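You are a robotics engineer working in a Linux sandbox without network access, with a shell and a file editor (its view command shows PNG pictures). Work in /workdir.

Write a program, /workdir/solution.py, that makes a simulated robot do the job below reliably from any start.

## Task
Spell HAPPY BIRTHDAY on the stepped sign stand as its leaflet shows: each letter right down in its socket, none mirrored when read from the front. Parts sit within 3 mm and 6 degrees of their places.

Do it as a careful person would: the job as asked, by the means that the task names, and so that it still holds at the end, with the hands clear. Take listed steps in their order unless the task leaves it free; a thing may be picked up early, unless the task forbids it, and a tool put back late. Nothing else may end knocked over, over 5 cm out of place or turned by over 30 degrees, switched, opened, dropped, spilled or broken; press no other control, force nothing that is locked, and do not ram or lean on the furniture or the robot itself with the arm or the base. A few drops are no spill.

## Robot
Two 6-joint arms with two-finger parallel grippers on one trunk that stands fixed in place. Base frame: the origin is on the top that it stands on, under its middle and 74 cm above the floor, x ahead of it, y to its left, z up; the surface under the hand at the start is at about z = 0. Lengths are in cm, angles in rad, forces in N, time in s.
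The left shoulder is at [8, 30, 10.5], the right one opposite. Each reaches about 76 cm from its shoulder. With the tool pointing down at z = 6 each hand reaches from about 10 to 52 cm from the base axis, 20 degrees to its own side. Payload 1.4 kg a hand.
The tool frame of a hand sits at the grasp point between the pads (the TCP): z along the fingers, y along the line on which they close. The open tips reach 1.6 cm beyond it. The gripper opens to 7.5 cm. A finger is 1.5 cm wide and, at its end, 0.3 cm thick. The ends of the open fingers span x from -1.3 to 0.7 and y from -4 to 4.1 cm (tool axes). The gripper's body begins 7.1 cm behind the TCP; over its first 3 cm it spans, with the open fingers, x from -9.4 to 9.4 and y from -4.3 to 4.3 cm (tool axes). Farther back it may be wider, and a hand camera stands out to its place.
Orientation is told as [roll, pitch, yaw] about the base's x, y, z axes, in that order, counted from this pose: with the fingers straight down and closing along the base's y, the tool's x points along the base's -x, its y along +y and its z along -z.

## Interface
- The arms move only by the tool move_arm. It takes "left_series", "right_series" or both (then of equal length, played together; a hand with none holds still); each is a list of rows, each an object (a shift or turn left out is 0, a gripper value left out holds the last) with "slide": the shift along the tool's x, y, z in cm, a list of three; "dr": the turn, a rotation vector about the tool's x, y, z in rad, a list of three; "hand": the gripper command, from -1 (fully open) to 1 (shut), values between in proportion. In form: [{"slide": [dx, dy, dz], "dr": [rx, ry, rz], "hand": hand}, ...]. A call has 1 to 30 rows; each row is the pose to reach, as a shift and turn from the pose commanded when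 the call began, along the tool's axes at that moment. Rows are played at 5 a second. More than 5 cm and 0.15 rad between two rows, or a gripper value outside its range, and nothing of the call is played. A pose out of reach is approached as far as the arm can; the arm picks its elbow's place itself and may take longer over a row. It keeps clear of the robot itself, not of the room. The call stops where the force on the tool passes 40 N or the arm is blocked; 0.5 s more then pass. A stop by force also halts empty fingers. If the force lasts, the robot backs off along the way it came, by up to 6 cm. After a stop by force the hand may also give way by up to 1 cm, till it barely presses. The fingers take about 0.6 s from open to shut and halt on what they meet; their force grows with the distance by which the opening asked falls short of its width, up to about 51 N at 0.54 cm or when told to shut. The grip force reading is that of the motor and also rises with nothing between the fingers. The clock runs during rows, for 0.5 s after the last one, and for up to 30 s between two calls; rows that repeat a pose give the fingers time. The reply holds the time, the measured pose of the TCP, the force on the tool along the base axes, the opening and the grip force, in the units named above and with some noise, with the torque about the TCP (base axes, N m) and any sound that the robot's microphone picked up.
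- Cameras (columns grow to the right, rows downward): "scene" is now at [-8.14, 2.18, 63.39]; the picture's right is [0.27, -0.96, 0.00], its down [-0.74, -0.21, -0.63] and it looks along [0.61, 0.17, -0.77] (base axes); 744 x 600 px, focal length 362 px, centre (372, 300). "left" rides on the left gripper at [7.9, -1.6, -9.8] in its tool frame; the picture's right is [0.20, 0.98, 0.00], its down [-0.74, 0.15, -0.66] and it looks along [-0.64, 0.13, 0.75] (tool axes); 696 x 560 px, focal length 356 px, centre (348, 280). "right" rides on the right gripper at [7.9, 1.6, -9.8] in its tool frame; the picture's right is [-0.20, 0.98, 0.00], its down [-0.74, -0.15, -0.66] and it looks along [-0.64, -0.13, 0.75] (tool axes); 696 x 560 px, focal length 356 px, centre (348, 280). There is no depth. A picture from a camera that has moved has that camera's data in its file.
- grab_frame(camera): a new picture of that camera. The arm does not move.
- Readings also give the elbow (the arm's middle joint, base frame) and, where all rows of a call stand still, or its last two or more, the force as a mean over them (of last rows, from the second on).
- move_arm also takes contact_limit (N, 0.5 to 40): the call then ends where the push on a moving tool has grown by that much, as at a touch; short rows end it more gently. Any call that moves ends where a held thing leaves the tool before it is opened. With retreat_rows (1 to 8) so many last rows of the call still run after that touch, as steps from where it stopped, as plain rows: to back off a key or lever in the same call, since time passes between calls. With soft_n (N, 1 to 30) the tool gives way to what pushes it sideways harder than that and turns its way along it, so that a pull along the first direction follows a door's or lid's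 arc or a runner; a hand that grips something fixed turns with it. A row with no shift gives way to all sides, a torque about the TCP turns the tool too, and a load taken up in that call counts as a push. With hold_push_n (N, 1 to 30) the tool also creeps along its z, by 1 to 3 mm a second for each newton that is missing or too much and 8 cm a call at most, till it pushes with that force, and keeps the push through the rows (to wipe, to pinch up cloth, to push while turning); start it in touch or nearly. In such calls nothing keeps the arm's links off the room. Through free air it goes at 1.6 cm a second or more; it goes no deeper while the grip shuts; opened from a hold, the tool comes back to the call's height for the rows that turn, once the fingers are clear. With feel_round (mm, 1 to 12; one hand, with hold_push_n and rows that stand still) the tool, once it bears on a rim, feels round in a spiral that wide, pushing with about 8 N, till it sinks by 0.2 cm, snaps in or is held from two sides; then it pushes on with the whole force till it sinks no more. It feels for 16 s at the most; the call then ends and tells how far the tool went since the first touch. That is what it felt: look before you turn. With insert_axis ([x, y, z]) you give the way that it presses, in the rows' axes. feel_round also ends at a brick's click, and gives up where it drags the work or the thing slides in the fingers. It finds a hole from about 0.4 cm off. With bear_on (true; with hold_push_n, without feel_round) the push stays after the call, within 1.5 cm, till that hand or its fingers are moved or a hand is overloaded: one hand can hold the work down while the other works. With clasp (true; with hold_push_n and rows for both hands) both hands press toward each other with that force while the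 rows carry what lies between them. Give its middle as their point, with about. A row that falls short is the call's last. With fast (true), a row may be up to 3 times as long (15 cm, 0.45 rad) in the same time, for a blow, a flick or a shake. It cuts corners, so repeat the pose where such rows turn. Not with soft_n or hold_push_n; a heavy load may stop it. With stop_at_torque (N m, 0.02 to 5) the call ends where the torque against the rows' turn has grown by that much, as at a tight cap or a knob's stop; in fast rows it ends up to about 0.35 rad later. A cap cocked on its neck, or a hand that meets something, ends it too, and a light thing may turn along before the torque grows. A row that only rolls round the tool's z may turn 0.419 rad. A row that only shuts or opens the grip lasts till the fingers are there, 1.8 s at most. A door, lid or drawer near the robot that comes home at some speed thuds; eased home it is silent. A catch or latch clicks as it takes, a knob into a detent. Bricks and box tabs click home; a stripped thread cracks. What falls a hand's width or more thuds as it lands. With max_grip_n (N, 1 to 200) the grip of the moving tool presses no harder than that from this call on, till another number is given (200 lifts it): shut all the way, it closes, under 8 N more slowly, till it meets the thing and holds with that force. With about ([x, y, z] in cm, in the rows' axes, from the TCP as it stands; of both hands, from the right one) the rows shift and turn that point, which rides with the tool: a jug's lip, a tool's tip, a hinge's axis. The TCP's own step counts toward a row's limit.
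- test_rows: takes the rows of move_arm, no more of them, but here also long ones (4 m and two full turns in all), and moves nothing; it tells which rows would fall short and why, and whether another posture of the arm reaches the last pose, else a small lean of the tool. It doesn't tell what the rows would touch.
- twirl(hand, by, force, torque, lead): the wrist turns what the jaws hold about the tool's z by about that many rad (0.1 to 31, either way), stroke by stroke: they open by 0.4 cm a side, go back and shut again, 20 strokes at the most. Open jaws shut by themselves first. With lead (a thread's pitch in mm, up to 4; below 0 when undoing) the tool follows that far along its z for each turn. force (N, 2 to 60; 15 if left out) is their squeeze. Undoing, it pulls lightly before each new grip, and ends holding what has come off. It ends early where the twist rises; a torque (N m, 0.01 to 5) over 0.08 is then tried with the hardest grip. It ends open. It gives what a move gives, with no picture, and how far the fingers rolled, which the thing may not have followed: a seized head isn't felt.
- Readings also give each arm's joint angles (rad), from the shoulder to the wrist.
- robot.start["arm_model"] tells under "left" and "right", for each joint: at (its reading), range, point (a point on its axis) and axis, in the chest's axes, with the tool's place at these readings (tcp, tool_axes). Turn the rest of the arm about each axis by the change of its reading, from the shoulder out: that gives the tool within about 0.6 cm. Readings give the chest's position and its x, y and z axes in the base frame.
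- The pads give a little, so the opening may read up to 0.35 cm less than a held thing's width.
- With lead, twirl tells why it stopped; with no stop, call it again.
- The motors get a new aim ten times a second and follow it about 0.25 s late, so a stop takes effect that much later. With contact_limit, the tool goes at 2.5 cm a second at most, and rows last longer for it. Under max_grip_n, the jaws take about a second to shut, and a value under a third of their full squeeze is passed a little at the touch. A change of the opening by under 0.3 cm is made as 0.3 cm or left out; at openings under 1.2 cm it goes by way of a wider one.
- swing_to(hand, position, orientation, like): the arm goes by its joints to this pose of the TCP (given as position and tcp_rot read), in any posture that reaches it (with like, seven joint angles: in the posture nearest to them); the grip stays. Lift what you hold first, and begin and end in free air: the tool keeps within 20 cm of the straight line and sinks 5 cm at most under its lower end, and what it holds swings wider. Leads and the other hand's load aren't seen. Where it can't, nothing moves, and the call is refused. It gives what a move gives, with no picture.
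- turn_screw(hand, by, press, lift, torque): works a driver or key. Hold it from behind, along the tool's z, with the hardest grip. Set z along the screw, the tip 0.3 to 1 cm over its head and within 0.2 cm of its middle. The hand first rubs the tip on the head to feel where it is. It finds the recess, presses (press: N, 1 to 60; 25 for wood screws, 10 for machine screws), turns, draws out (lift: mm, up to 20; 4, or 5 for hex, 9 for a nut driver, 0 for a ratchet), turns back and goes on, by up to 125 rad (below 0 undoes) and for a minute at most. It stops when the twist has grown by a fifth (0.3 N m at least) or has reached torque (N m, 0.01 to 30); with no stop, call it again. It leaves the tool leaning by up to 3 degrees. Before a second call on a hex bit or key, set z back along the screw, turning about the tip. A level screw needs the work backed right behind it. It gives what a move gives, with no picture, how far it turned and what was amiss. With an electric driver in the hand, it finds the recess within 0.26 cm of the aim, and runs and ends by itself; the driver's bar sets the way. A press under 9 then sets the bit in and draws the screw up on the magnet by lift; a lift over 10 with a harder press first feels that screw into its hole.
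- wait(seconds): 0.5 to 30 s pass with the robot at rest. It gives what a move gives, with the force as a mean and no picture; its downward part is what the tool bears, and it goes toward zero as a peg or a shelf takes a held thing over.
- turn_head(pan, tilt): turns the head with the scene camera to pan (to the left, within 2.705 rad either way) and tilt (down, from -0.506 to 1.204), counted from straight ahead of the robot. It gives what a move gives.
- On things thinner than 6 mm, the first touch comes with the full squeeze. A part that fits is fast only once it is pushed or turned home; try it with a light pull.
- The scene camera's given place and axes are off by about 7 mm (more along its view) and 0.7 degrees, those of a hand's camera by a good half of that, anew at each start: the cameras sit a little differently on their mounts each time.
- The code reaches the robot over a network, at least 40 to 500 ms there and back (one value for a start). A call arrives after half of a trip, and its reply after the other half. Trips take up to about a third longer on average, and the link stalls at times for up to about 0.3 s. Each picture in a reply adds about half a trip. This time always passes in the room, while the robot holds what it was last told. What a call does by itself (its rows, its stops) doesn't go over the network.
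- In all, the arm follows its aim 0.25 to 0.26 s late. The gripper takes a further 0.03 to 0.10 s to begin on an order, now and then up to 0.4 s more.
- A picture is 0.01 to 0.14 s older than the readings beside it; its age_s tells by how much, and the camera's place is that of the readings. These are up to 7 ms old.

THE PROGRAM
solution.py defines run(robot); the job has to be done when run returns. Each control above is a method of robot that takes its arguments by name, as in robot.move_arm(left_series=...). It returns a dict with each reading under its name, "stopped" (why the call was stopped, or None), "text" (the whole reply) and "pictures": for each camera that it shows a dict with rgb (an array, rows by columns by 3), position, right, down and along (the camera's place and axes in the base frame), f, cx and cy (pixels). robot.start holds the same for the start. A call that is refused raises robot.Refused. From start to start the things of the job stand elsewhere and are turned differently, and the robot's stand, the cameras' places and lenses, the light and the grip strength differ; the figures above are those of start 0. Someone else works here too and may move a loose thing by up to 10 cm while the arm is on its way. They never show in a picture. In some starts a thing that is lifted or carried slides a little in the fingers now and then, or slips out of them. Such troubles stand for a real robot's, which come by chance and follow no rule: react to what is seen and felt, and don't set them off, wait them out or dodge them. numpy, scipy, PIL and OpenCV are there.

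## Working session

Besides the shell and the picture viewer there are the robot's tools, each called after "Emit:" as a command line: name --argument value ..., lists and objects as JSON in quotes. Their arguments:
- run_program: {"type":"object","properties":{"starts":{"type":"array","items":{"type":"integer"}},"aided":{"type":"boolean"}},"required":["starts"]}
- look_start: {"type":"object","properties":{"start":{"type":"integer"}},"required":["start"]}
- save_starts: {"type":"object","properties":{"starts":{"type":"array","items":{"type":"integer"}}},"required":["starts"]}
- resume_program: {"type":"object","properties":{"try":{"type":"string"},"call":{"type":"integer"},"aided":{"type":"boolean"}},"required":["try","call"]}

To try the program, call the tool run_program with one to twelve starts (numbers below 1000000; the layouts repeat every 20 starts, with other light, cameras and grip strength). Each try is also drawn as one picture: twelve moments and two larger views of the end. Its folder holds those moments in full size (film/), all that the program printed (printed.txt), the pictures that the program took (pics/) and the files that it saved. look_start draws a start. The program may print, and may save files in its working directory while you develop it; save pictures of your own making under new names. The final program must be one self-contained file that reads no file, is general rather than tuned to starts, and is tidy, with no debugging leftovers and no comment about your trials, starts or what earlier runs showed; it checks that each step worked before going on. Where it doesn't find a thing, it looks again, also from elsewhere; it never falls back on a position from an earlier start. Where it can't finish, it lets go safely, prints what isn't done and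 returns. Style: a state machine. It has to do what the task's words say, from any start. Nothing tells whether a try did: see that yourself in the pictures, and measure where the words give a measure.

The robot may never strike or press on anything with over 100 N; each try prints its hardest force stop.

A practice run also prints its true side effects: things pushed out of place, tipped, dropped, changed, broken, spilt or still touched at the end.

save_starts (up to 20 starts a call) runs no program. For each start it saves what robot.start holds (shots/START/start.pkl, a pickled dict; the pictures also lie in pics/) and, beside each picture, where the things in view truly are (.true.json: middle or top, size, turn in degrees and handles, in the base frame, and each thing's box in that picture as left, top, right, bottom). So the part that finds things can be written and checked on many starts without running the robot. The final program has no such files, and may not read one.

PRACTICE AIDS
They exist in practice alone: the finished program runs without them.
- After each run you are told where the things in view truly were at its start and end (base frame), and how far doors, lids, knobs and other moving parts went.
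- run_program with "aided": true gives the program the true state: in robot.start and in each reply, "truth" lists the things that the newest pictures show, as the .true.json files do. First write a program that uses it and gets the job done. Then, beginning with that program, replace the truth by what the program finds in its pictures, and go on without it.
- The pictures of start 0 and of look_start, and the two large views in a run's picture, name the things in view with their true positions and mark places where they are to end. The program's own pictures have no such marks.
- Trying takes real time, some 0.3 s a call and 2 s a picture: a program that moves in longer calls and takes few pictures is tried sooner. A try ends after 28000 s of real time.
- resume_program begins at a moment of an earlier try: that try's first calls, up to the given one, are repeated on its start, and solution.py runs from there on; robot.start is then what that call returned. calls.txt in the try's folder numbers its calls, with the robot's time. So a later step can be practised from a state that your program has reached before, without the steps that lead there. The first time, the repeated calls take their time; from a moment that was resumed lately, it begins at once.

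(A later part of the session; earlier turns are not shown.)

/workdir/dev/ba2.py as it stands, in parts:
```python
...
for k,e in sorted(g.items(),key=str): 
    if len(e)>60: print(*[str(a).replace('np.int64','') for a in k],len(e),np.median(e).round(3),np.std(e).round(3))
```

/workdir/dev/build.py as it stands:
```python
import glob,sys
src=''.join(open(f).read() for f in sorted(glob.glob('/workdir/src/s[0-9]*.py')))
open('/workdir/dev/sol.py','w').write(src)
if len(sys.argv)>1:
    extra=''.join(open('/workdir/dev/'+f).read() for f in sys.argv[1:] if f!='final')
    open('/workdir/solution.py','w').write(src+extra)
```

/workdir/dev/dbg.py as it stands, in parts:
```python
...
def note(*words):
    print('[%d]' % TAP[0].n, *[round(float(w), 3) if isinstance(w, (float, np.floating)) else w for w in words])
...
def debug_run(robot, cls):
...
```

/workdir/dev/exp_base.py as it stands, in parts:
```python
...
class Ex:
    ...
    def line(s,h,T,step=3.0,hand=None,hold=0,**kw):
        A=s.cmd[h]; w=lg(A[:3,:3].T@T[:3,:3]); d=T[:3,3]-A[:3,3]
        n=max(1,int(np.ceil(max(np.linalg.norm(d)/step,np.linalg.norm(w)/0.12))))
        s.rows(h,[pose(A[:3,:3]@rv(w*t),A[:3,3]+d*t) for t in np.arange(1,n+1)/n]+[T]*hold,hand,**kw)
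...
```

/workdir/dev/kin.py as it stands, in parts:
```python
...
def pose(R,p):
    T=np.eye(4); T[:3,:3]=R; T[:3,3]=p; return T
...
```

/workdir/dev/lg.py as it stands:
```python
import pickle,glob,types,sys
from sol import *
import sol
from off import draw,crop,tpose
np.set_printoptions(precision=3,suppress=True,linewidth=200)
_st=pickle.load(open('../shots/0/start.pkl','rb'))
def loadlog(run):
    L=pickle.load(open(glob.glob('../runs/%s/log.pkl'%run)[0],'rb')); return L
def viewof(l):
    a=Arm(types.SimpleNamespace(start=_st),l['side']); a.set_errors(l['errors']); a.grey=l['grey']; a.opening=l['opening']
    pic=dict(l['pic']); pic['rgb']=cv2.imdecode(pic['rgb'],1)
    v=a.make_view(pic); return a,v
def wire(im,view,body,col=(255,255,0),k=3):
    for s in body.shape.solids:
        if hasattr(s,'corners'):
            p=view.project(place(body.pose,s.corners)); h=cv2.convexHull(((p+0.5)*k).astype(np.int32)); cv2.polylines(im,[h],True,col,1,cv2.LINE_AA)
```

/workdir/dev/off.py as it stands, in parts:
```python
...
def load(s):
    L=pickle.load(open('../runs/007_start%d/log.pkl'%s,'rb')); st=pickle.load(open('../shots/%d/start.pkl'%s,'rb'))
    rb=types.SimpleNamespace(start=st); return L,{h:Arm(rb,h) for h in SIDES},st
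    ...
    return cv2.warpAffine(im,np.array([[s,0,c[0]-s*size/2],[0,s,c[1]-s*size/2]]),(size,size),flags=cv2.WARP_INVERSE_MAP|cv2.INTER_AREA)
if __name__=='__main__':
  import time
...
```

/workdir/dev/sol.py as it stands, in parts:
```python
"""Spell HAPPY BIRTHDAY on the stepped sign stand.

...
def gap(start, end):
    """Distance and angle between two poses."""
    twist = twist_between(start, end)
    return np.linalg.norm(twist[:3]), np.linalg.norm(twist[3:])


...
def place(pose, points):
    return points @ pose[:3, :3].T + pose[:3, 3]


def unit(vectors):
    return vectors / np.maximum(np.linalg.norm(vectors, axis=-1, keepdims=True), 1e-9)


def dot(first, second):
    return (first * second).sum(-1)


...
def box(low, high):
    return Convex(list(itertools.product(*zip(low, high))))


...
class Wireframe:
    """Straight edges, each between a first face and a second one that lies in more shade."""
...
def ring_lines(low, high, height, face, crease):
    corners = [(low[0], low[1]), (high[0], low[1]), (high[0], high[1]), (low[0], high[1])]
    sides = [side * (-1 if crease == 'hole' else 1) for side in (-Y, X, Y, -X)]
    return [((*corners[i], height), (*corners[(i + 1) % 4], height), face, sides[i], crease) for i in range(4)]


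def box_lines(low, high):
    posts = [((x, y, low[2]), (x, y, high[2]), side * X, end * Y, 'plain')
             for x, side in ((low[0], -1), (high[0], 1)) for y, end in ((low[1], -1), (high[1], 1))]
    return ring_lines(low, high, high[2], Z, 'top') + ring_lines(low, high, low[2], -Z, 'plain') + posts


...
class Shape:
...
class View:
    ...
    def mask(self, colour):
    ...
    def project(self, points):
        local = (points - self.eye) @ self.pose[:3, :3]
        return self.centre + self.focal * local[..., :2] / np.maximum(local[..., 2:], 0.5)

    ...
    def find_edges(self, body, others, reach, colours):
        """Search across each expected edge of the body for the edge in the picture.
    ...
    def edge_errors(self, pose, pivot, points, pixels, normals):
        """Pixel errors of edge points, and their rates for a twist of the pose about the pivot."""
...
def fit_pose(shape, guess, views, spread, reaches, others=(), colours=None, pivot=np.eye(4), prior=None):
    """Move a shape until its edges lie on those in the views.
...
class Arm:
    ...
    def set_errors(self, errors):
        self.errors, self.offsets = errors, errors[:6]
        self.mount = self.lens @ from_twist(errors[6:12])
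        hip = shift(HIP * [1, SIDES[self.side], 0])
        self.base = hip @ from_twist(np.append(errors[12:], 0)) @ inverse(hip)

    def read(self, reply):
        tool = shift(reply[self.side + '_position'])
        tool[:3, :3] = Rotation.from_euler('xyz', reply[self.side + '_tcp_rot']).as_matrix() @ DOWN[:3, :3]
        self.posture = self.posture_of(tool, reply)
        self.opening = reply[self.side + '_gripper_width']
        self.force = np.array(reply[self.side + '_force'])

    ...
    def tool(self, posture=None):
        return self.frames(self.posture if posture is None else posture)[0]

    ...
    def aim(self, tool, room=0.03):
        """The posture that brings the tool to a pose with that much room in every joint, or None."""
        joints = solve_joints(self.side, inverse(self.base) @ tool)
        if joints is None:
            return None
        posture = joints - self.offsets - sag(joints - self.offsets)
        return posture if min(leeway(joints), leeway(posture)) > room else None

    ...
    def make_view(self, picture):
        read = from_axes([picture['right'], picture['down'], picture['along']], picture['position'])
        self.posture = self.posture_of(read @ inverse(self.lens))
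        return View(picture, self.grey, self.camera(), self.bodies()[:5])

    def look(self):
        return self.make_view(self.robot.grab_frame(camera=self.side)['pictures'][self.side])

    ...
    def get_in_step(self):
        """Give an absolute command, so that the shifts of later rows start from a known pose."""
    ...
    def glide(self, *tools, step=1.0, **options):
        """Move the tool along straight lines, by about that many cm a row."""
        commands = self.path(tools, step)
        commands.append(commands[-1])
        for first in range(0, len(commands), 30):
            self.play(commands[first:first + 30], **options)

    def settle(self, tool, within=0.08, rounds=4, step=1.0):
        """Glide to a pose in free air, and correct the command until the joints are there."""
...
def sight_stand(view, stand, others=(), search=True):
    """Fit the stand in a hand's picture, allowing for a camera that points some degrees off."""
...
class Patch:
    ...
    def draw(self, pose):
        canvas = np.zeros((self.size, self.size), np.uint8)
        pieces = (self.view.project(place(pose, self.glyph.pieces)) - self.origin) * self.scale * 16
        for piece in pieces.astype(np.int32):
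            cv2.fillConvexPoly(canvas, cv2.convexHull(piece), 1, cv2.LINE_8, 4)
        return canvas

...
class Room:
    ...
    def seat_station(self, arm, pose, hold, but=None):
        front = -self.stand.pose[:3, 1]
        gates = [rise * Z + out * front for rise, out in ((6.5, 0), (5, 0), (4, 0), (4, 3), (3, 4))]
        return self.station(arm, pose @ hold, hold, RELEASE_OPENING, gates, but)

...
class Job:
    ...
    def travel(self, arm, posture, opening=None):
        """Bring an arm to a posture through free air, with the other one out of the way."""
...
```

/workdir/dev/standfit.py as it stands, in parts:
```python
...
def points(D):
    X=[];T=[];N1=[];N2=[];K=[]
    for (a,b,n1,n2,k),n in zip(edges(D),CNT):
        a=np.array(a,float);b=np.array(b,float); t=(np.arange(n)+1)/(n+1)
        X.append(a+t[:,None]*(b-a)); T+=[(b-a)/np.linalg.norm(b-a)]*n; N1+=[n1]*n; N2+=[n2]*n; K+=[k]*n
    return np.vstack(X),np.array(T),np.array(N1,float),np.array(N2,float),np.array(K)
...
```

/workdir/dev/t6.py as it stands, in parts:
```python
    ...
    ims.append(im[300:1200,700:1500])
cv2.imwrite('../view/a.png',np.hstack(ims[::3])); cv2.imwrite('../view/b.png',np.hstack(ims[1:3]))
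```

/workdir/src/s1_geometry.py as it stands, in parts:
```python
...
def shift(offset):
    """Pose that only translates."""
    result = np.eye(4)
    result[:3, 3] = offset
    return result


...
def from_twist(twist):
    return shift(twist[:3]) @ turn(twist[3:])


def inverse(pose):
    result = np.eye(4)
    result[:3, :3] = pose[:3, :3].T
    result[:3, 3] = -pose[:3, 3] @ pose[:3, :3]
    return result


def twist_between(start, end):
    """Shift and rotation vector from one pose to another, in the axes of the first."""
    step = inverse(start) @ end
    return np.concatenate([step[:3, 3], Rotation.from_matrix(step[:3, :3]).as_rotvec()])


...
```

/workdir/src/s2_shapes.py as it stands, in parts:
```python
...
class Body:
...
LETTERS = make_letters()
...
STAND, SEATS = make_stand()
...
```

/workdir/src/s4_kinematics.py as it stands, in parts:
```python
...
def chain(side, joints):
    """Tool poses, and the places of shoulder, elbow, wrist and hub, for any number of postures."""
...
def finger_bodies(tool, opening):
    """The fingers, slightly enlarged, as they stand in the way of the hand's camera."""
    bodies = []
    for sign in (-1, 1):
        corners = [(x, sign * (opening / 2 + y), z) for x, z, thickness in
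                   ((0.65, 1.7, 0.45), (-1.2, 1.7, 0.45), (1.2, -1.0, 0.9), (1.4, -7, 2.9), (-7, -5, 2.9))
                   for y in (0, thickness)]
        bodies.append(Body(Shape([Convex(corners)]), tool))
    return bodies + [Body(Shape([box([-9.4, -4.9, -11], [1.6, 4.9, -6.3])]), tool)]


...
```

View /workdir/view/a.png

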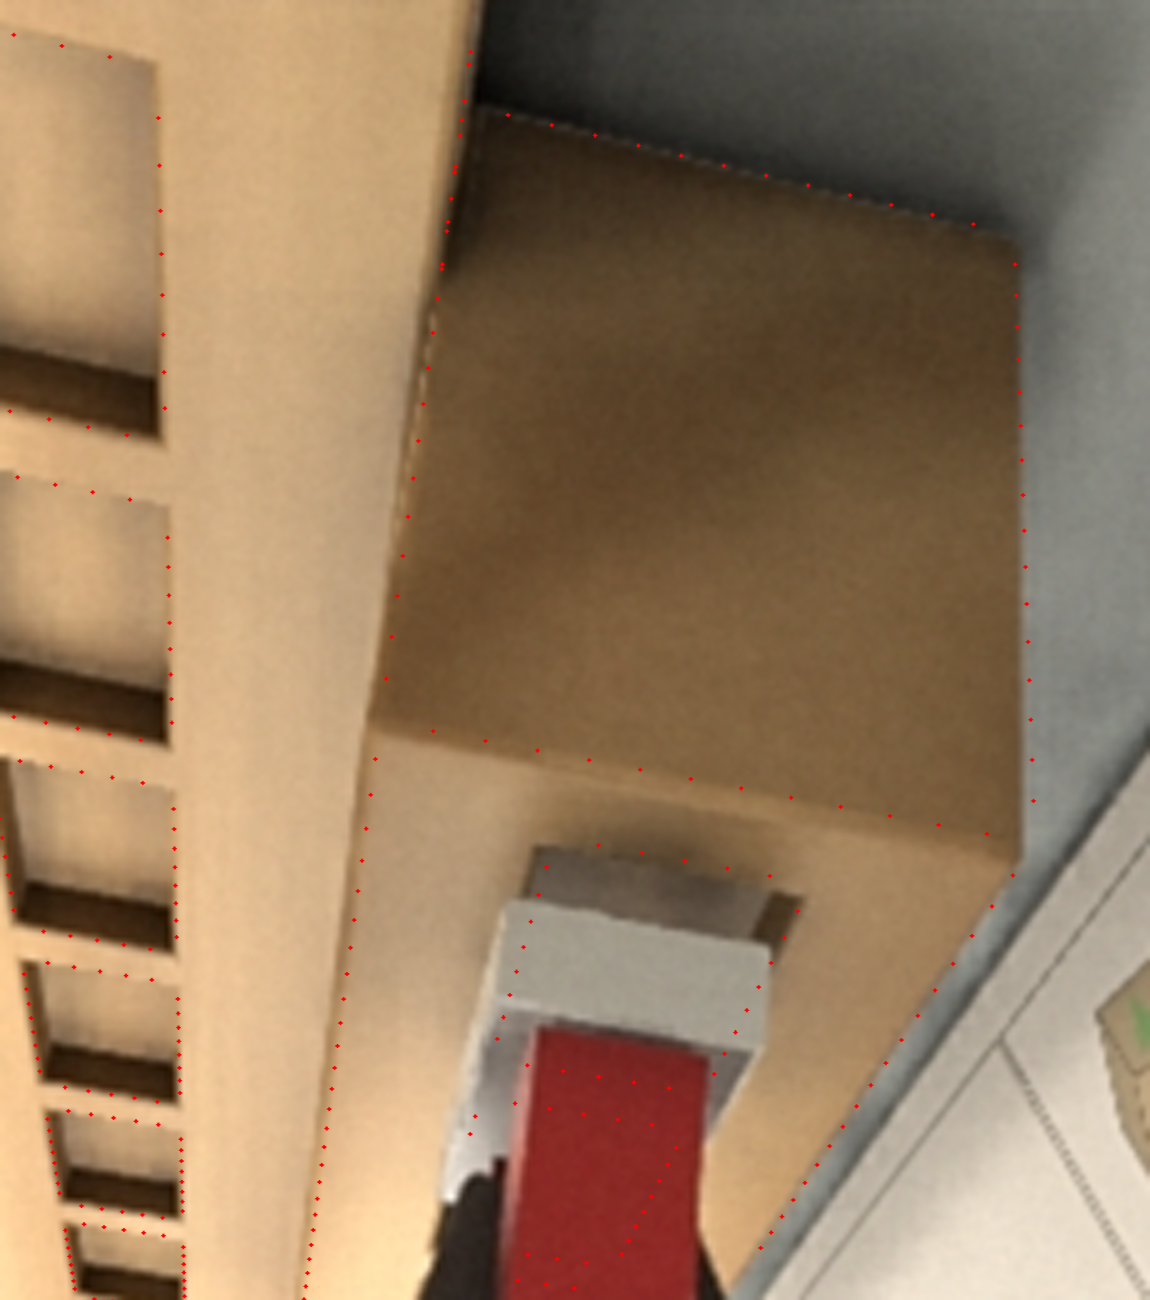

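```bash
cd /workdir/dev; cat > t9.py <<'E'
from lg import *
L=loadlog('010_start3')
l=L[-1]; a,v=viewof(l)
im=cv2.imdecode(l['pic']['rgb'],1)[:,:,::-1]
seat=SEATS[0][1]
held=[Body(LETTERS['H'],a.tool()@inverse(l['hold']))]
rng=np.random.default_rng(0); res=[]
for i in range(30):
    guess=l['stand']@seat@from_twist(rng.normal(0,[.15,.15,.15,.01,.01,.01]))@inverse(seat)
    g=fit_pose(STAND,guess,[v],[.5,.5,.5,.02,.02,.02],(6,4,3,3,3),held,pivot=seat@shift(.75*Z))
    res.append((g.hits,twist_between(l['stand']@seat,g.pose@seat),g))
res.sort(key=lambda r:-r[0])
for r in res[::3]: print(r[0],r[1])
g=res[0][2]
c=draw(v,[Body(STAND,g.pose)],held)
cv2.imwrite('../view/a.png',c[:900,400:1500])
E
python t9.py
```

```text
278 [ 0.153  0.066 -0.154 -0.016 -0.002  0.   ]
276 [ 0.149  0.065 -0.148 -0.016 -0.002  0.   ]
275 [ 0.136  0.067 -0.15  -0.016 -0.002  0.   ]
275 [ 0.137  0.064 -0.143 -0.015 -0.002  0.   ]
274 [ 0.136  0.065 -0.145 -0.015 -0.002  0.   ]
274 [ 0.135  0.066 -0.152 -0.016 -0.002  0.   ]
274 [ 0.134  0.065 -0.149 -0.016 -0.003  0.   ]
273 [ 0.138  0.067 -0.158 -0.017 -0.002  0.   ]
272 [ 0.095  0.067 -0.162 -0.017 -0.004  0.001]
256 [ 0.069 -0.02  -0.038  0.    -0.004  0.002]
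```

View /workdir/view/a.png

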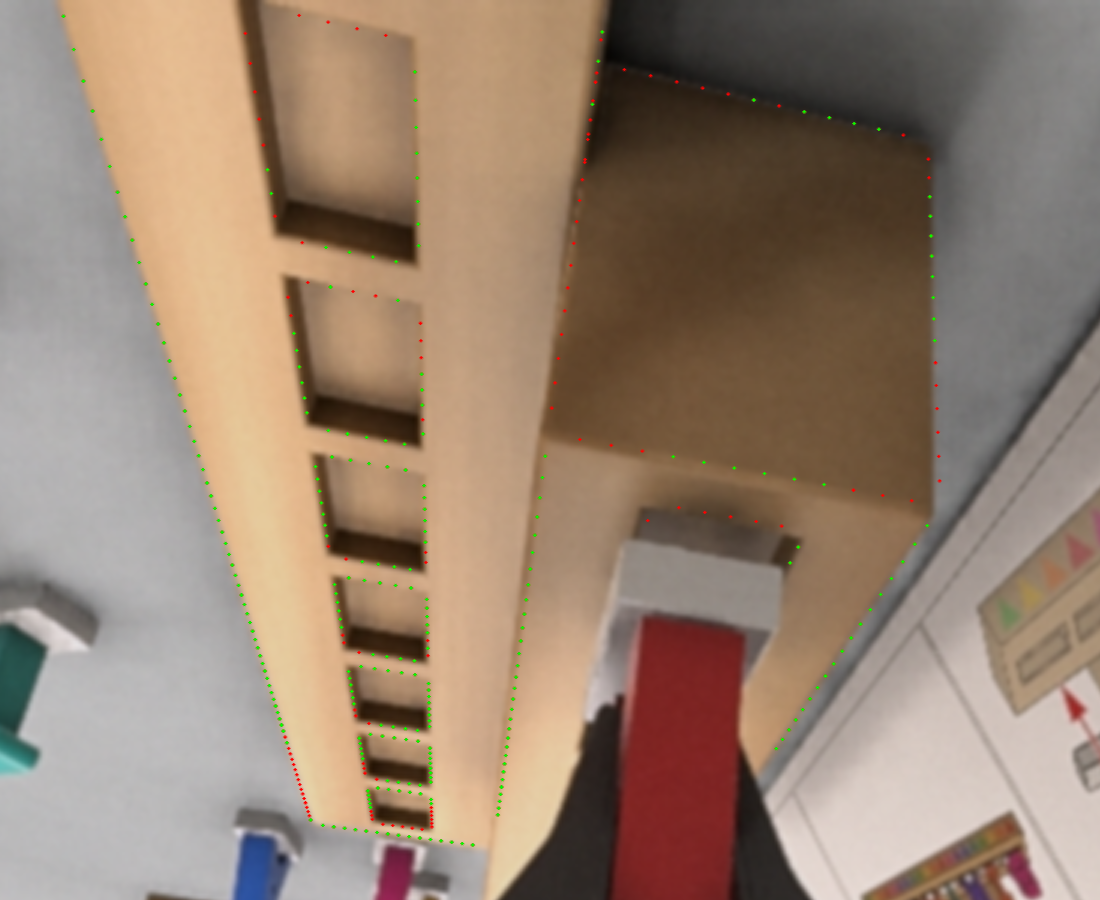

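```bash
cd /workdir; python - <<'E'
import re
p='src/s4_kinematics.py'; s=open(p).read()
s=s.replace("((0.65, 1.7, 0.45), (-1.2, 1.7, 0.45), (1.2, -1.0, 0.9), (1.4, -7, 2.9), (-7, -5, 2.9))","((0.5, 1.7, 0.45), (-1.2, 1.7, 0.45), (0.5, -1.0, 0.9), (0.5, -7, 2.9), (-7, -5, 2.9))")
open(p,'w').write(s)
E
cat > dev/exp5.py <<'E'

class Exp(Job):
    def measure(self, tag):
        room, errand = self.room, self.errand; arm = errand.arm; shape = errand.letter.shape
        STATE[0] = tag; v = arm.look(); tool = arm.tool()
        f = fit_pose(shape, tool @ inverse(self.hold), [v], [.2, .2, .2, .02, .03, .02], (6, 4, 3, 3), pivot=self.hold)
        seat = errand.target
        g = fit_pose(STAND, room.stand.pose, [v], [.3, .3, .3, .004, .004, .01], (6, 4, 3, 3), [Body(shape, f.pose)], pivot=seat @ shift(.75 * Z))
        return inverse(f.pose) @ tool, g.pose @ seat
    def carry(self):
        room, errand = self.room, self.errand; arm = errand.arm; kind = errand.letter.kind
        station = room.seat_station(arm, room.stand.pose @ errand.target, errand.hold)
        self.travel(arm, arm.aim(station.gate))
        self.hold, seat = self.measure('gate')
        arm.settle(shift(2.0 * Z) @ seat @ self.hold)
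        self.hold, seat = self.measure('hover')
        hold = self.hold
        now = lambda: twist_between(seat, arm.tool() @ inverse(hold))
        for mode, offsets in (('push', [(0, 0), (.1, 0), (-.1, 0), (0, .1), (0, -.1), (.2, 0), (-.2, 0), (0, .2), (0, -.2)]), ('feel', [(0, 0), (.2, .2), (-.2, .2), (-.2, -.2), (.3, -.1)])):
            for dx, dy in offsets:
                goal = seat @ shift([dx, dy, 0])
                arm.settle(shift(1.1 * Z) @ goal @ hold, 0.05)
                a = now(); h, s = self.measure('over'); va = twist_between(s, arm.tool() @ inverse(h)); f0 = arm.force
                try:
                    if mode == 'push':
                        arm.glide(shift(-0.4 * Z) @ goal @ hold, step=0.15)
                    else:
                        axis = (chain(arm.side, arm.command)[0][:3, :3].T @ -Z).tolist()
                        arm.glide(shift(0.75 * Z) @ goal @ hold, step=0.15)
                        r = self.robot.move_arm(**{arm.side + '_series': [{}] * 5}, hold_push_n=8, feel_round=4, insert_axis=axis)
                        arm.read(r); print(r['text'][:420] if dx == 0 else r['stopped'], [(k, r[k]) for k in r if not k.startswith(('left', 'right', 'chest', 'head', 'text', 'pict', 'truth'))])
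                except Halted as e:
                    note('halted', e)
                b = now(); h, s = self.measure('pushed'); vb = twist_between(s, arm.tool() @ inverse(h))
                note(mode, dx, dy, 'fk', a[:3], b[:3], 'vis', va[[0, 1, 2, 5]], vb[:3], 'F', (arm.force - f0).round(1), 'slide', twist_between(hold, h)[[0, 2, 4]])
                if mode == 'push':
                    arm.glide(shift(1.5 * Z) @ goal @ hold, step=0.4)
                else:
                    r = self.robot.move_arm(**{arm.side + '_series': [{'slide': (-np.array(axis) * k * 0.5).tolist()} for k in range(1, 7)]}); arm.read(r)
                    arm.get_in_step()
        return None
def run(robot):
    debug_run(robot, Exp)
E
cd dev; python build.py dbg.py exp5.py
```

```text
(no output)
```

Emit:
run_program --starts '[3]' --aided true

```text
start 3: the program ran to its end; ended at 433 s after 193 calls; force stops 0; side effects: signh is still touched; picture: runs/011_start3/film.png
truly, at the start (base frame, cm): birthday sign stand middle [38.9, 6.9, 3.4], turned -87.0 degrees; capital h sign letter middle [21.4, -14.6, 2.5], turned -94.0 degrees; capital a sign letter middle [17.1, 22.4, 2.5], turned 81.0 degrees; capital p sign letter middle [37.3, -20.6, 2.5], turned 174.0 degrees; capital p sign letter middle [41.8, 29.1, 2.5], turned -50.0 degrees; capital y sign letter middle [25.8, 20.0, 2.5], turned -14.0 degrees; capital b sign letter middle [36.8, -15.3, 2.5], turned -94.0 degrees; capital i sign letter middle [35.2, 30.8, 2.5], turned -179.0 degrees; capital r sign letter middle [27.0, 11.2, 2.5], turned -45.0 degrees; capital t sign letter middle [26.1, -1.8, 2.5], turned -149.0 degrees; capital h sign letter middle [43.9, -24.4, 2.5], turned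 -45.0 degrees; capital d sign letter middle [19.5, 15.7, 2.5], turned 129.0 degrees; capital a sign letter middle [31.3, -16.9, 2.5], turned -81.0 degrees; capital y sign letter middle [35.1, 39.1, 2.5], turned 89.0 degrees; screen panel middle [42.0, -37.0, 2.0], turned -90.0 degrees; eraser bar middle [33.0, -37.0, 2.8], turned 0.0 degrees
truly, at the end (base frame, cm): birthday sign stand middle [38.9, 6.9, 3.4], turned -87.0 degrees; capital h sign letter middle [40.9, 16.3, 9.7], turned -87.0 degrees; capital a sign letter middle [17.1, 22.4, 2.5], turned 81.0 degrees; capital p sign letter middle [37.3, -20.6, 2.5], turned 174.0 degrees; capital p sign letter middle [41.8, 29.1, 2.5], turned -50.0 degrees; capital y sign letter middle [25.8, 20.0, 2.5], turned -14.0 degrees; capital b sign letter middle [36.8, -15.3, 2.5], turned -94.0 degrees; capital i sign letter middle [35.2, 30.8, 2.5], turned -179.0 degrees; capital r sign letter middle [27.0, 11.2, 2.5], turned -45.0 degrees; capital t sign letter middle [26.1, -1.8, 2.5], turned -149.0 degrees; capital h sign letter middle [43.9, -24.4, 2.5], turned -45.0 degrees; capital d sign letter middle [19.5, 15.7, 2.5], turned 129.0 degrees; capital a sign letter middle [31.3, -16.9, 2.5], turned -81.0 degrees; capital y sign letter middle [35.1, 39.1, 2.5], turned 89.0 degrees; birthday sign leaflet middle [58.1, 8.4, 13.3], turned -87.0 degrees
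t_mean force: [-0.42, 1.17, 8.86]
left_moment: [0.0, 0.03, 0.0]
left_gripper_width: 1.25
left_grip_force: 57.4
left_joint angles: [0.278, 0.318, 0.0, 1.597, 1.026, 1.079, -1.21]
left_elbow: [15.81, 27.19, 35.59]
right_position: [18.2, -48.91, 46.04]
right_tcp_rot: [-0.016, -1.195, -0.984]
right_forc [('stopped', 'stopped in row 5 (left hand): it sank and bears again, or is held from two sides; the commanded pose is now the measured one'), ('clock', 313.9), ('the left tool went since the first touch', [0.11, -0.3, -0.78]), ('stopped in row 5 (left hand)', 'it sank and bears again, or is held from two sides; the commanded pose is now the measured one')]
[153] feel 0 0 fk [0.01  0.098 0.879] [-0.387 -0.033 -0.11 ] vis [0.307 0.102 0.921 0.013] [-0.258 -0.099 -0.089] F [-2.4 -1.1 -0.7] slide [ 0.036 -0.064  0.011]
[160] STOP move_arm stopped in row 5 (left hand): it sank and bears again, or is held from two sides; the commanded pose is now the measured one []
stopped in row 5 (left hand): it sank and bears again, or is held from two sides; the commanded pose is now the measured one [('stopped', 'stopped in row 5 (left hand): it sank and bears again, or is held from two sides; the commanded pose is now the measured one'), ('clock', 336.5), ('the left tool went since the first touch', [0.07, -0.41, -0.76]), ('stopped in row 5 (left hand)', 'it sank and bears again, or is held from two sides; the commanded pose is now the measured one')]
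[161] feel 0.2 0.2 fk [0.161 0.211 1.093] [-0.396 -0.012 -0.119] vis [0.354 0.294 1.17  0.002] [-0.245 -0.114 -0.069] F [-1.1  0.9  0.1] slide [ 0.034 -0.061  0.011]
None [('stopped', None), ('clock', 364.6), ('the left tool went since the first touch', [0.02, 0.0, -0.01])]
[169] feel -0.2 0.2 fk [-0.208  0.225  1.075] [-0.487 -0.024 -0.299] vis [-0.031  0.236  1.135 -0.002] [-0.346 -0.125 -0.197] F [ 3.   3.2 13.2] slide [ 0.128 -0.128  0.003]
None [('stopped', None), ('clock', 396.8), ('the left tool went since the first touch', [0.02, -0.01, 0.0])]
[180] feel -0.2 -0.2 fk [-0.226 -0.221  1.093] [-0.442 -0.037 -0.299] vis [-0.045 -0.186  1.146 -0.003] [-0.275 -0.121 -0.155] F [-8.2  3.7  9.2] slide [ 0.048 -0.063  0.004]
None [('stopped', None), ('clock', 428.6), ('the left tool went since the first touch', [0.02, -0.06, 0.1])]
[191] feel 0.3 -0.1 fk [ 0.312 -0.041  1.183] [ 0.015 -0.388  0.627] vis [ 0.512 -0.019  1.256 -0.005] [ 0.203 -0.407  0.796] F [-1.9  1.7  8.4] slide [-0.019  0.045 -0.007]
calls 193 pictures 48 cpu 14
```

```bash
cd /workdir; grep -E "push|feel " runs/011_start3/printed.txt | cut -c1-220; grep -n "time\|clock" runs/011_start3/printed.txt | head -3 | cut -c1-200
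```

```text
[72] push 0 0 fk [-0.062 -0.079  1.185] [-0.043  0.028  0.615] vis [ 0.165 -0.04   1.223 -0.007] [0.047 0.116 0.584] F [2.4 0.8 5.8] slide [ 0.021 -0.011 -0.003]
[81] push 0.1 0 fk [ 0.127 -0.017  1.02 ] [ 0.098 -0.097  0.603] vis [ 0.291  0.022  1.101 -0.002] [ 0.249 -0.042  0.697] F [ 5.  -0.3  6.7] slide [ 0.01   0.009 -0.006]
[89] push -0.1 0 fk [-0.075  0.008  1.069] [-0.255 -0.129  0.425] vis [ 0.133  0.032  1.155 -0.002] [-0.12   0.014  0.413] F [ 4.  -0.2  7.1] slide [ 0.007  0.018 -0.01 ]
[98] push 0 0.1 fk [0.026 0.097 1.137] [-0.022  0.012  0.613] vis [0.231 0.098 1.216 0.006] [0.11  0.08  0.621] F [3.2 0.5 5.6] slide [ 0.022 -0.014 -0.004]
[107] push 0 -0.1 fk [ 0.018 -0.066  1.163] [-0.169 -0.213  0.509] vis [ 0.233 -0.008  1.233 -0.003] [-0.055 -0.081  0.484] F [-2.4  0.5  2.1] slide [ 0.015  0.008 -0.009]
[116] push 0.2 0 fk [ 0.203 -0.034  1.042] [ 0.178 -0.105  0.627] vis [ 0.333  0.051  1.106 -0.003] [ 0.286 -0.052  0.708] F [ 0.6 -0.9  5.5] slide [ 0.007  0.008 -0.006]
[125] push -0.2 0 fk [-0.225 -0.056  1.069] [-0.209 -0.135  0.392] vis [ 0.01  -0.016  1.134  0.002] [-0.097 -0.08   0.47 ] F [-1.2 -0.3  3.1] slide [ 0.012 -0.003 -0.006]
[134] push 0 0.2 fk [0.015 0.211 1.048] [-0.074  0.202  0.611] vis [ 0.199  0.25   1.098 -0.003] [0.104 0.232 0.674] F [1.  0.7 4.6] slide [ 0.021 -0.024 -0.002]
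[143] push 0 -0.2 fk [ 0.056 -0.273  1.023] [ 0.058 -0.263  0.619] vis [ 0.21  -0.174  1.099 -0.003] [ 0.196 -0.189  0.721] F [0.2 2.1 4.6] slide [-0.001  0.006 -0.005]
[153] feel 0 0 fk [0.01  0.098 0.879] [-0.387 -0.033 -0.11 ] vis [0.307 0.102 0.921 0.013] [-0.258 -0.099 -0.089] F [-2.4 -1.1 -0.7] slide [ 0.036 -0.064  0.011]
[161] feel 0.2 0.2 fk [0.161 0.211 1.093] [-0.396 -0.012 -0.119] vis [0.354 0.294 1.17  0.002] [-0.245 -0.114 -0.069] F [-1.1  0.9  0.1] slide [ 0.034 -0.061  0.011]
[169] feel -0.2 0.2 fk [-0.208  0.225  1.075] [-0.487 -0.024 -0.299] vis [-0.031  0.236  1.135 -0.002] [-0.346 -0.125 -0.197] F [ 3.   3.2 13.2] slide [ 0.128 -0.128  0.003]
[180] feel -0.2 -0.2 fk [-0.226 -0.221  1.093] [-0.442 -0.037 -0.299] vis [-0.045 -0.186  1.146 -0.003] [-0.275 -0.121 -0.155] F [-8.2  3.7  9.2] slide [ 0.048 -0.063  0.004]
[191] feel 0.3 -0.1 fk [ 0.312 -0.041  1.183] [ 0.015 -0.388  0.627] vis [ 0.512 -0.019  1.256 -0.005] [ 0.203 -0.407  0.796] F [-1.9  1.7  8.4] slide [-0.019  0.045 -0.007]
16:clock: 313.9
28:right_forc [('stopped', 'stopped in row 5 (left hand): it sank and bears again, or is held from two sides; the commanded pose is now the measured one'), ('clock', 313.9), ('the left tool went since
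31:stopped in row 5 (left hand): it sank and bears again, or is held from two sides; the commanded pose is now the measured one [('stopped', 'stopped in row 5 (left hand): it sank and bears again, or 
```

```bash
cd /workdir/dev; cat > ba3.py <<'E'
from lg import *
from off import load
import sol, collections
from scipy.spatial import cKDTree
class WF:
    """wireframe with rounded edges"""
    def __init__(s,lines,spacing,r,k=0.3):
        w=Wireframe(lines,spacing); s.__dict__.update(w.__dict__); s.r=np.where(s.crease=='hole',0,r)[:,None]; s.k=k
    def edges(s,eye):
        sight=unit(eye-s.points); first,second=dot(s.first,sight),dot(s.second,sight)
        rim=(first*second<0)&(s.crease!='hole'); seen=np.where(s.crease=='plain',rim,first>0.1)
        outward=np.where((first>0)[:,None],s.second,s.first); corner=s.first+s.second
        graze=unit(np.cross(s.tangents,sight)); graze*=np.sign(dot(graze,corner))[:,None]
        P=s.points+s.r*np.where(rim[:,None],graze-corner,-s.k*corner)
        s.idx=np.nonzero(seen)[0]
        return P[seen],s.tangents[seen],outward[seen],~rim[seen]
def model(D):
    steps=(('HAPPY',D['L2'],D['y1'],D['y2'],D['h2'],D['c2']),('BIRTHDAY',D['L1'],D['y0'],D['y1b'],D['h1'],D['c1'])); S=np.array([D['sx'],D['sy']])
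    solids,lines=[],[]
    for word,half,front,rear,height,row in steps:
        solids.append(box([-half,front,0],[half,rear,height])); lines+=box_lines([-half,front,D['hb']],[half,rear,height])
        for i in range(len(word)):
            m=np.array([(i-(len(word)-1)/2)*4.0,row]); lines+=ring_lines(m-S,m+S,height,Z,'hole')
    return Shape(solids,{'wood':WF(lines,0.4,D['r'],D['k'])})
if __name__=='__main__':
  views=[]
  def add(v,guess,held=[]):
    v.mask('wood'); del v.hue,v.saturation,v.value
    v.image=v.image.astype(np.float32); views.append([v,guess,held])
  L=loadlog('011_start3'); stand=L[-1]['stand']
  for i,l in enumerate(L):
    if i<16 or (l['hold'] is not None and i%4==0):
        l['errors']=[m['errors'] for m in L if m['side']==l['side']][-1] if l['side']=='left' else l['errors']
        a,v=viewof(l)
        if i<16:
            f=sight_stand(v,stand); 
            if f: add(v,f.pose)
        else: add(v,stand,[Body(LETTERS['H'],a.tool()@inverse(l['hold']))])
  cal=pickle.load(open('cal.pkl','rb'))
  for s in (10,15):
    L,arms,st=load(s); stand=cal[s][0]
    for h in arms: arms[h].set_errors(cal[s][1][h])
    for l in [l for l in L if l['tag']==('stand',)][::2]:
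        a=arms[l['cam']]; v=a.make_view(l['pic']); f=sight_stand(v,stand,search=False)
        if f and gap(f.pose,stand)[0]<1: add(v,f.pose)
    del L
  print(len(views))
  D=dict(L2=10.547,y0=-5.745,y1=0.815,y1b=0.815,y2=5.797,h1=2.07,h2=6.7,sx=1.641,sy=1.038,c1=-2.482,c2=3.3,L1=16.567,hb=0.0,r=0.05,k=0.3)
  keys=['L2','L1','y0','y1','y1b','y2','h1','sx','sy','c1','r','k','hb']
  for it in range(5):
    S=model(D); Ss=[model(dict(D,**{k:D[k]+1e-5})) for k in keys]
    Hs=0;gs=0; res=[]; tot=0
    for w in views:
        v=w[0]; w[1]=fit_pose(S,w[1],[v],np.repeat([2,0.1],3),(4,3,3),w[2]).pose
        eye=place(inverse(w[1]),v.eye); W=S.rims['wood']; P0,_,_,cr=W.edges(eye); idx=W.idx
        P,uv,n,_=v.find_edges(Body(S,w[1]),w[2],3,None); e,A=v.edge_errors(w[1],np.eye(4),P,uv,n); i=cKDTree(P0).query(P)[1]
        B=[dot((s.rims['wood'].edges(eye)[0][i]-P)/1e-5,A[:,:3]) for s in Ss]
        rel=(uv-v.centre); B+=[dot(rel,n),dot(rel,n)*dot(rel,rel)/v.focal**2]
        B=np.array(B).T; wt=1/(1+(e/0.7)**2)**2; tot+=(abs(e)<0.5).sum()
        AA=np.linalg.inv(A.T@(A*wt[:,None])); AB=A.T@(B*wt[:,None]); Hs=Hs+B.T@(B*wt[:,None])-AB.T@AA@AB; gs=gs+B.T@(wt*e)-AB.T@AA@(A.T@(wt*e))
        res.append(np.column_stack([idx[i],e/np.linalg.norm(A[:,:3],axis=1),cr[i]]))
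    print('with lens',(-np.linalg.solve(Hs,gs))[-2:]*100,'%')
    for k,d in zip(keys,-np.linalg.solve(Hs[:-2,:-2]+np.eye(len(keys)),gs[:-2])): D[k]+=d
    print(tot,{k:round(float(x),3) for k,x in D.items()})
  res=np.vstack(res); g=collections.defaultdict(list)
  for i,e,c in res:
    i=int(i); t=abs(W.tangents[i]); key=(W.crease[i],'crease' if c else 'rim','xyz'[t.argmax()],tuple(W.second[i].astype(int)) ,round(W.points[i][2],1) if t[2]<0.5 else (round(W.points[i][0]),round(W.points[i][1])))
    g[key].append(e)
  for k,e in sorted(g.items(),key=str): 
    if len(e)>60: print(*[str(a).replace('np.int64','') for a in k],len(e),np.median(e).round(3),np.std(e).round(3))
E
time python ba3.py
```

```text
81
with lens [ 0.028 -0.017] %
31420 {'L2': 10.546, 'y0': -5.761, 'y1': 0.831, 'y1b': 0.758, 'y2': 5.766, 'h1': 2.099, 'h2': 6.7, 'sx': 1.64, 'sy': 1.037, 'c1': -2.509, 'c2': 3.3, 'L1': 16.561, 'hb': 0.021, 'r': -0.003, 'k': 0.488}
with lens [ 0.037 -0.007] %
32519 {'L2': 10.545, 'y0': -5.766, 'y1': 0.841, 'y1b': 0.73, 'y2': 5.752, 'h1': 2.116, 'h2': 6.7, 'sx': 1.64, 'sy': 1.037, 'c1': -2.522, 'c2': 3.3, 'L1': 16.557, 'hb': 0.031, 'r': -0.025, 'k': -1.402}
with lens [ 0.037 -0.01 ] %
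32539 {'L2': 10.544, 'y0': -5.771, 'y1': 0.845, 'y1b': 0.71, 'y2': 5.74, 'h1': 2.125, 'h2': 6.7, 'sx': 1.64, 'sy': 1.036, 'c1': -2.53, 'c2': 3.3, 'L1': 16.554, 'hb': 0.041, 'r': -0.041, 'k': 0.27}
with lens [ 0.038 -0.006] %
32695 {'L2': 10.543, 'y0': -5.771, 'y1': 0.85, 'y1b': 0.697, 'y2': 5.731, 'h1': 2.132, 'h2': 6.7, 'sx': 1.64, 'sy': 1.035, 'c1': -2.533, 'c2': 3.3, 'L1': 16.55, 'hb': 0.051, 'r': -0.056, 'k': 0.129}
with lens [ 0.035 -0.007] %
32721 {'L2': 10.542, 'y0': -5.771, 'y1': 0.852, 'y1b': 0.688, 'y2': 5.725, 'h1': 2.137, 'h2': 6.7, 'sx': 1.64, 'sy': 1.035, 'c1': -2.536, 'c2': 3.3, 'L1': 16.547, 'hb': 0.058, 'r': -0.065, 'k': 0.113}
hole crease x ((0), (-1), (0)) 2.1 3829 -0.001 0.022
hole crease x ((0), (-1), (0)) 6.7 1938 -0.009 0.015
hole crease x ((0), (1), (0)) 2.1 3727 0.001 0.026
hole crease x ((0), (1), (0)) 6.7 1950 -0.018 0.045
hole crease y ((-1), (0), (0)) 2.1 2298 0.0 0.02
hole crease y ((-1), (0), (0)) 6.7 1254 -0.005 0.022
hole crease y ((1), (0), (0)) 2.1 2386 -0.003 0.021
hole crease y ((1), (0), (0)) 6.7 1263 -0.007 0.022
plain rim x ((0), (-1), (0)) 0.1 2911 0.002 0.06
plain rim x ((0), (1), (0)) 0.1 144 0.075 0.073
plain rim y ((-1), (0), (0)) 0.1 253 -0.01 0.038
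plain rim y ((1), (0), (0)) 0.1 283 0.002 0.041
plain rim z ((0), (-1), (0)) (-11, 1) 341 0.0 0.031
plain rim z ((0), (-1), (0)) (-17, -6) 104 0.006 0.039
plain rim z ((0), (-1), (0)) (11, 1) 321 0.015 0.028
plain rim z ((0), (-1), (0)) (17, -6) 146 0.024 0.043
plain rim z ((0), (1), (0)) (-11, 6) 290 0.006 0.027
plain rim z ((0), (1), (0)) (11, 6) 320 0.002 0.02
top crease x ((0), (-1), (0)) 2.1 1280 -0.004 0.01
top crease x ((0), (-1), (0)) 6.7 2621 -0.002 0.011
top crease x ((0), (1), (0)) 2.1 182 0.075 0.072
top crease y ((-1), (0), (0)) 2.1 75 0.011 0.014
top crease y ((-1), (0), (0)) 6.7 205 0.008 0.019
top crease y ((1), (0), (0)) 2.1 92 -0.001 0.012
top crease y ((1), (0), (0)) 6.7 181 -0.011 0.022
top rim x ((0), (-1), (0)) 2.1 811 0.005 0.01
top rim x ((0), (-1), (0)) 6.7 259 0.006 0.034
top rim x ((0), (1), (0)) 2.1 4412 -0.001 0.029
top rim x ((0), (1), (0)) 6.7 2535 -0.002 0.037
top rim y ((-1), (0), (0)) 2.1 444 -0.005 0.017
top rim y ((-1), (0), (0)) 6.7 310 -0.012 0.035
top rim y ((1), (0), (0)) 2.1 688 -0.004 0.024
top rim y ((1), (0), (0)) 6.7 300 -0.004 0.027
real	0m13.972s
user	0m13.282s
sys	0m0.861s
```

```bash
cd /workdir/dev; cat > t10.py <<'E'
from ba3 import *
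D={'L2': 10.542, 'y0': -5.771, 'y1': 0.852, 'y1b': 0.688, 'y2': 5.725, 'h1': 2.137, 'h2': 6.7, 'sx': 1.64, 'sy': 1.035, 'c1': -2.536, 'c2': 3.3, 'L1': 16.547, 'hb': 0.058, 'r': -0.065, 'k': 0.113}
S=model(D)
L=loadlog('011_start3'); ims=[]
for l in (L[18],L[20]):
    a,v=viewof(l); held=[Body(LETTERS['H'],a.tool()@inverse(l['hold']))]; seat=SEATS[0][1]
    g=fit_pose(S,l['stand'],[v],[.5,.5,.5,.02,.02,.02],(6,4,3,3,3),held,pivot=seat@shift(.75*Z)); print(g.hits,g.sought,twist_between(l['stand']@seat,g.pose@seat))
    im=cv2.imdecode(l['pic']['rgb'],1)[:,:,::-1]; x0=140
    c=cv2.resize(im[0:300,x0:490],None,fx=4,fy=4,interpolation=cv2.INTER_CUBIC)
    P,uv,n,_=v.find_edges(Body(S,g.pose),held,4,None); e=v.edge_errors(g.pose,np.eye(4),P,uv,n)[0]
    for q,ee,nn in zip(v.project(place(g.pose,P)),e,n):
        p=((q+0.5)-[x0,0])*4-0.5; cv2.circle(c,tuple((p*16).astype(int)),20,(0,0,255),-1,cv2.LINE_AA,4); cv2.line(c,tuple((p*16).astype(int)),tuple(((p-ee*nn*20)*16).astype(int)),(255,0,0),1,cv2.LINE_AA,4)
    ims.append(c)
cv2.imwrite('../view/a.png',ims[0]);cv2.imwrite('../view/b.png',ims[1])
E
python t10.py
```

```text
254 419 [ 0.032  0.034 -0.062  0.003 -0.     0.   ]
286 487 [ 0.112  0.02  -0.089 -0.001 -0.    -0.001]
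```

View /workdir/view/b.png

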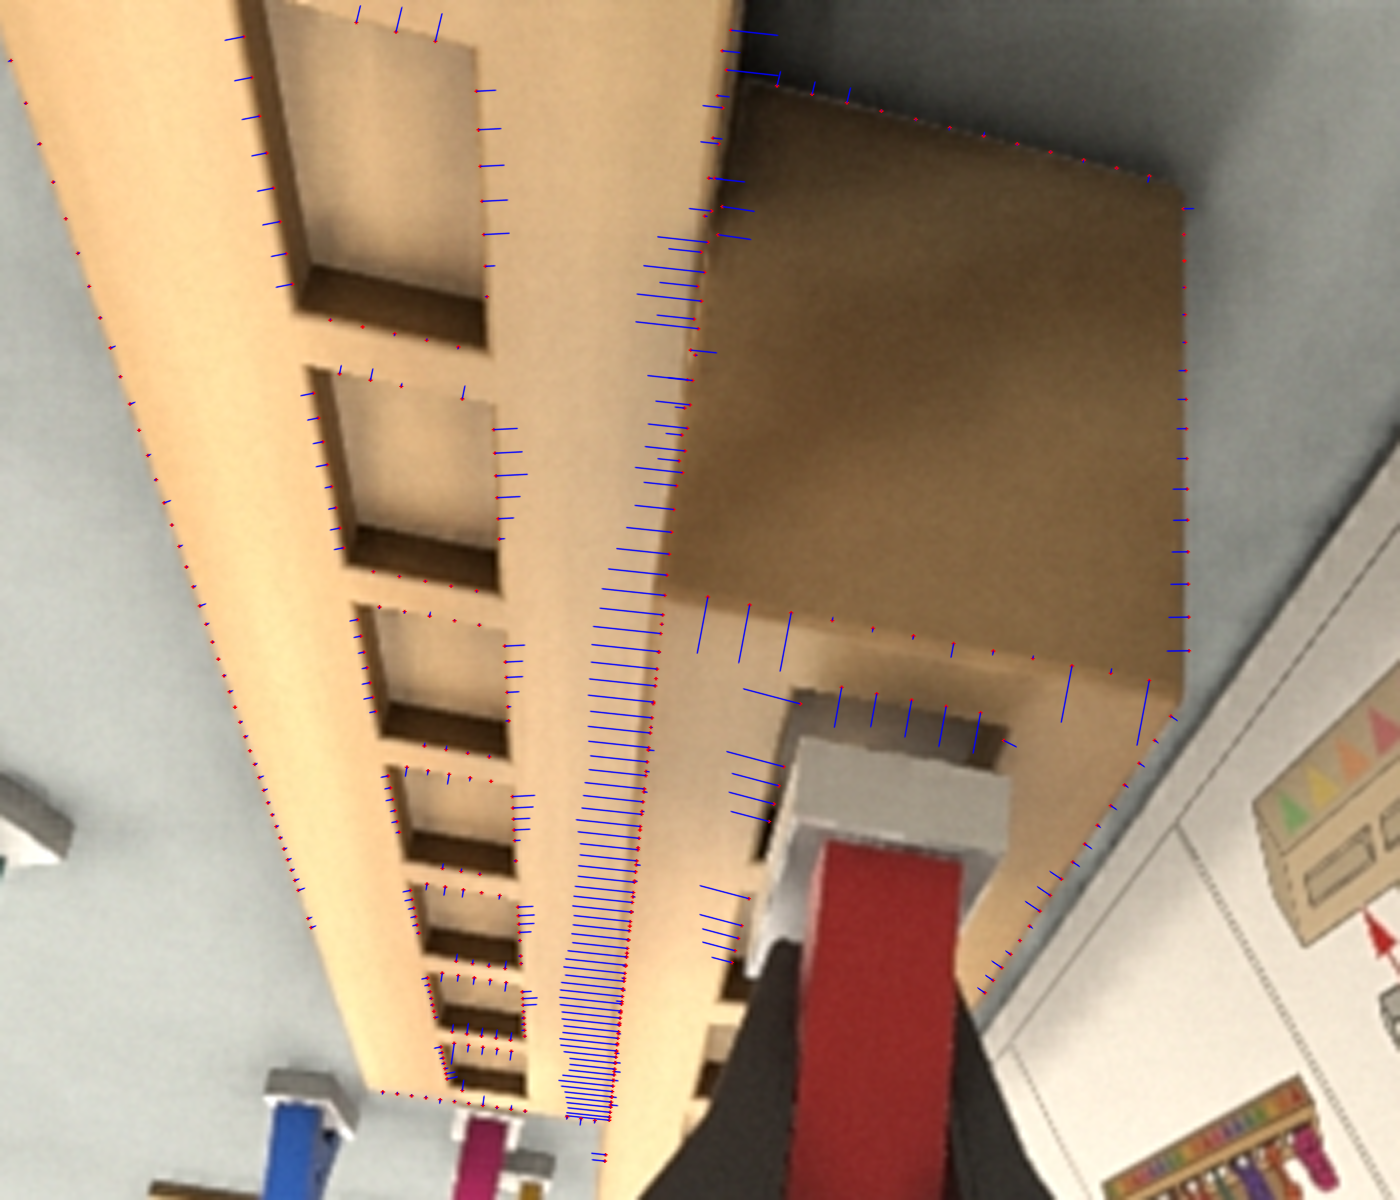

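```bash
cd /workdir/dev; python - <<'E'
s=open('ba3.py').read()
s=s.replace("        w=Wireframe(lines,spacing); s.__dict__.update(w.__dict__);","        w=Wireframe(lines,spacing); keep=~((abs(w.points[:,0])<10.9)&(abs(w.points[:,1]-0.8)<0.3)&(w.points[:,2]<2.5)); s.__dict__.update({k:x[keep] for k,x in w.__dict__.items()});")
s=s.replace("'hb']\n","]\n").replace("'r','k',]","'r']")
open('ba3.py','w').write(s)
E
grep -n "keys=" ba3.py; python ba3.py
```

```text
49:  keys=['L2','L1','y0','y1','y1b','y2','h1','sx','sy','c1','r']
81
with lens [0.101 0.037] %
29150 {'L2': 10.549, 'y0': -5.755, 'y1': 0.831, 'y1b': 0.786, 'y2': 5.782, 'h1': 2.091, 'h2': 6.7, 'sx': 1.64, 'sy': 1.038, 'c1': -2.502, 'c2': 3.3, 'L1': 16.567, 'hb': 0.0, 'r': 0.018, 'k': 0.3}
with lens [0.095 0.045] %
30043 {'L2': 10.55, 'y0': -5.759, 'y1': 0.839, 'y1b': 0.771, 'y2': 5.775, 'h1': 2.102, 'h2': 6.7, 'sx': 1.64, 'sy': 1.037, 'c1': -2.511, 'c2': 3.3, 'L1': 16.567, 'hb': 0.0, 'r': 0.006, 'k': 0.3}
with lens [0.089 0.048] %
30206 {'L2': 10.551, 'y0': -5.761, 'y1': 0.843, 'y1b': 0.763, 'y2': 5.771, 'h1': 2.108, 'h2': 6.7, 'sx': 1.64, 'sy': 1.037, 'c1': -2.515, 'c2': 3.3, 'L1': 16.566, 'hb': 0.0, 'r': -0.0, 'k': 0.3}
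with lens [0.08  0.049] %
30221 {'L2': 10.551, 'y0': -5.761, 'y1': 0.845, 'y1b': 0.759, 'y2': 5.768, 'h1': 2.111, 'h2': 6.7, 'sx': 1.64, 'sy': 1.037, 'c1': -2.518, 'c2': 3.3, 'L1': 16.566, 'hb': 0.0, 'r': -0.003, 'k': 0.3}
with lens [0.078 0.05 ] %
30252 {'L2': 10.552, 'y0': -5.761, 'y1': 0.846, 'y1b': 0.757, 'y2': 5.767, 'h1': 2.112, 'h2': 6.7, 'sx': 1.64, 'sy': 1.037, 'c1': -2.519, 'c2': 3.3, 'L1': 16.565, 'hb': 0.0, 'r': -0.004, 'k': 0.3}
hole crease x ((0), (-1), (0)) 2.1 3826 -0.0 0.022
hole crease x ((0), (-1), (0)) 6.7 1939 -0.009 0.016
hole crease x ((0), (1), (0)) 2.1 3716 0.001 0.027
hole crease x ((0), (1), (0)) 6.7 1953 -0.017 0.044
hole crease y ((-1), (0), (0)) 2.1 2298 -0.001 0.02
hole crease y ((-1), (0), (0)) 6.7 1252 -0.005 0.021
hole crease y ((1), (0), (0)) 2.1 2388 -0.002 0.022
hole crease y ((1), (0), (0)) 6.7 1263 -0.009 0.023
plain rim x ((0), (-1), (0)) 0.0 2848 0.003 0.057
plain rim y ((-1), (0), (0)) 0.0 250 -0.006 0.038
plain rim y ((1), (0), (0)) 0.0 284 0.005 0.041
plain rim z ((0), (-1), (0)) (-11, 1) 294 -0.0 0.021
plain rim z ((0), (-1), (0)) (-17, -6) 105 0.006 0.038
plain rim z ((0), (-1), (0)) (11, 1) 289 0.016 0.027
plain rim z ((0), (-1), (0)) (17, -6) 145 0.025 0.043
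plain rim z ((0), (1), (0)) (-11, 6) 290 0.005 0.033
plain rim z ((0), (1), (0)) (11, 6) 319 0.001 0.019
top crease x ((0), (-1), (0)) 2.1 1274 -0.004 0.01
top crease x ((0), (-1), (0)) 6.7 2618 -0.002 0.011
top crease y ((-1), (0), (0)) 2.1 73 0.015 0.015
top crease y ((-1), (0), (0)) 6.7 207 0.008 0.018
top crease y ((1), (0), (0)) 2.1 92 0.002 0.015
top crease y ((1), (0), (0)) 6.7 181 -0.011 0.023
top rim x ((0), (-1), (0)) 2.1 809 0.002 0.01
top rim x ((0), (-1), (0)) 6.7 261 0.008 0.032
top rim x ((0), (1), (0)) 2.1 1261 -0.002 0.024
top rim x ((0), (1), (0)) 6.7 2536 -0.002 0.037
top rim y ((-1), (0), (0)) 2.1 445 -0.009 0.018
top rim y ((-1), (0), (0)) 6.7 310 -0.017 0.035
top rim y ((1), (0), (0)) 2.1 691 -0.007 0.025
top rim y ((1), (0), (0)) 6.7 300 -0.008 0.026
```

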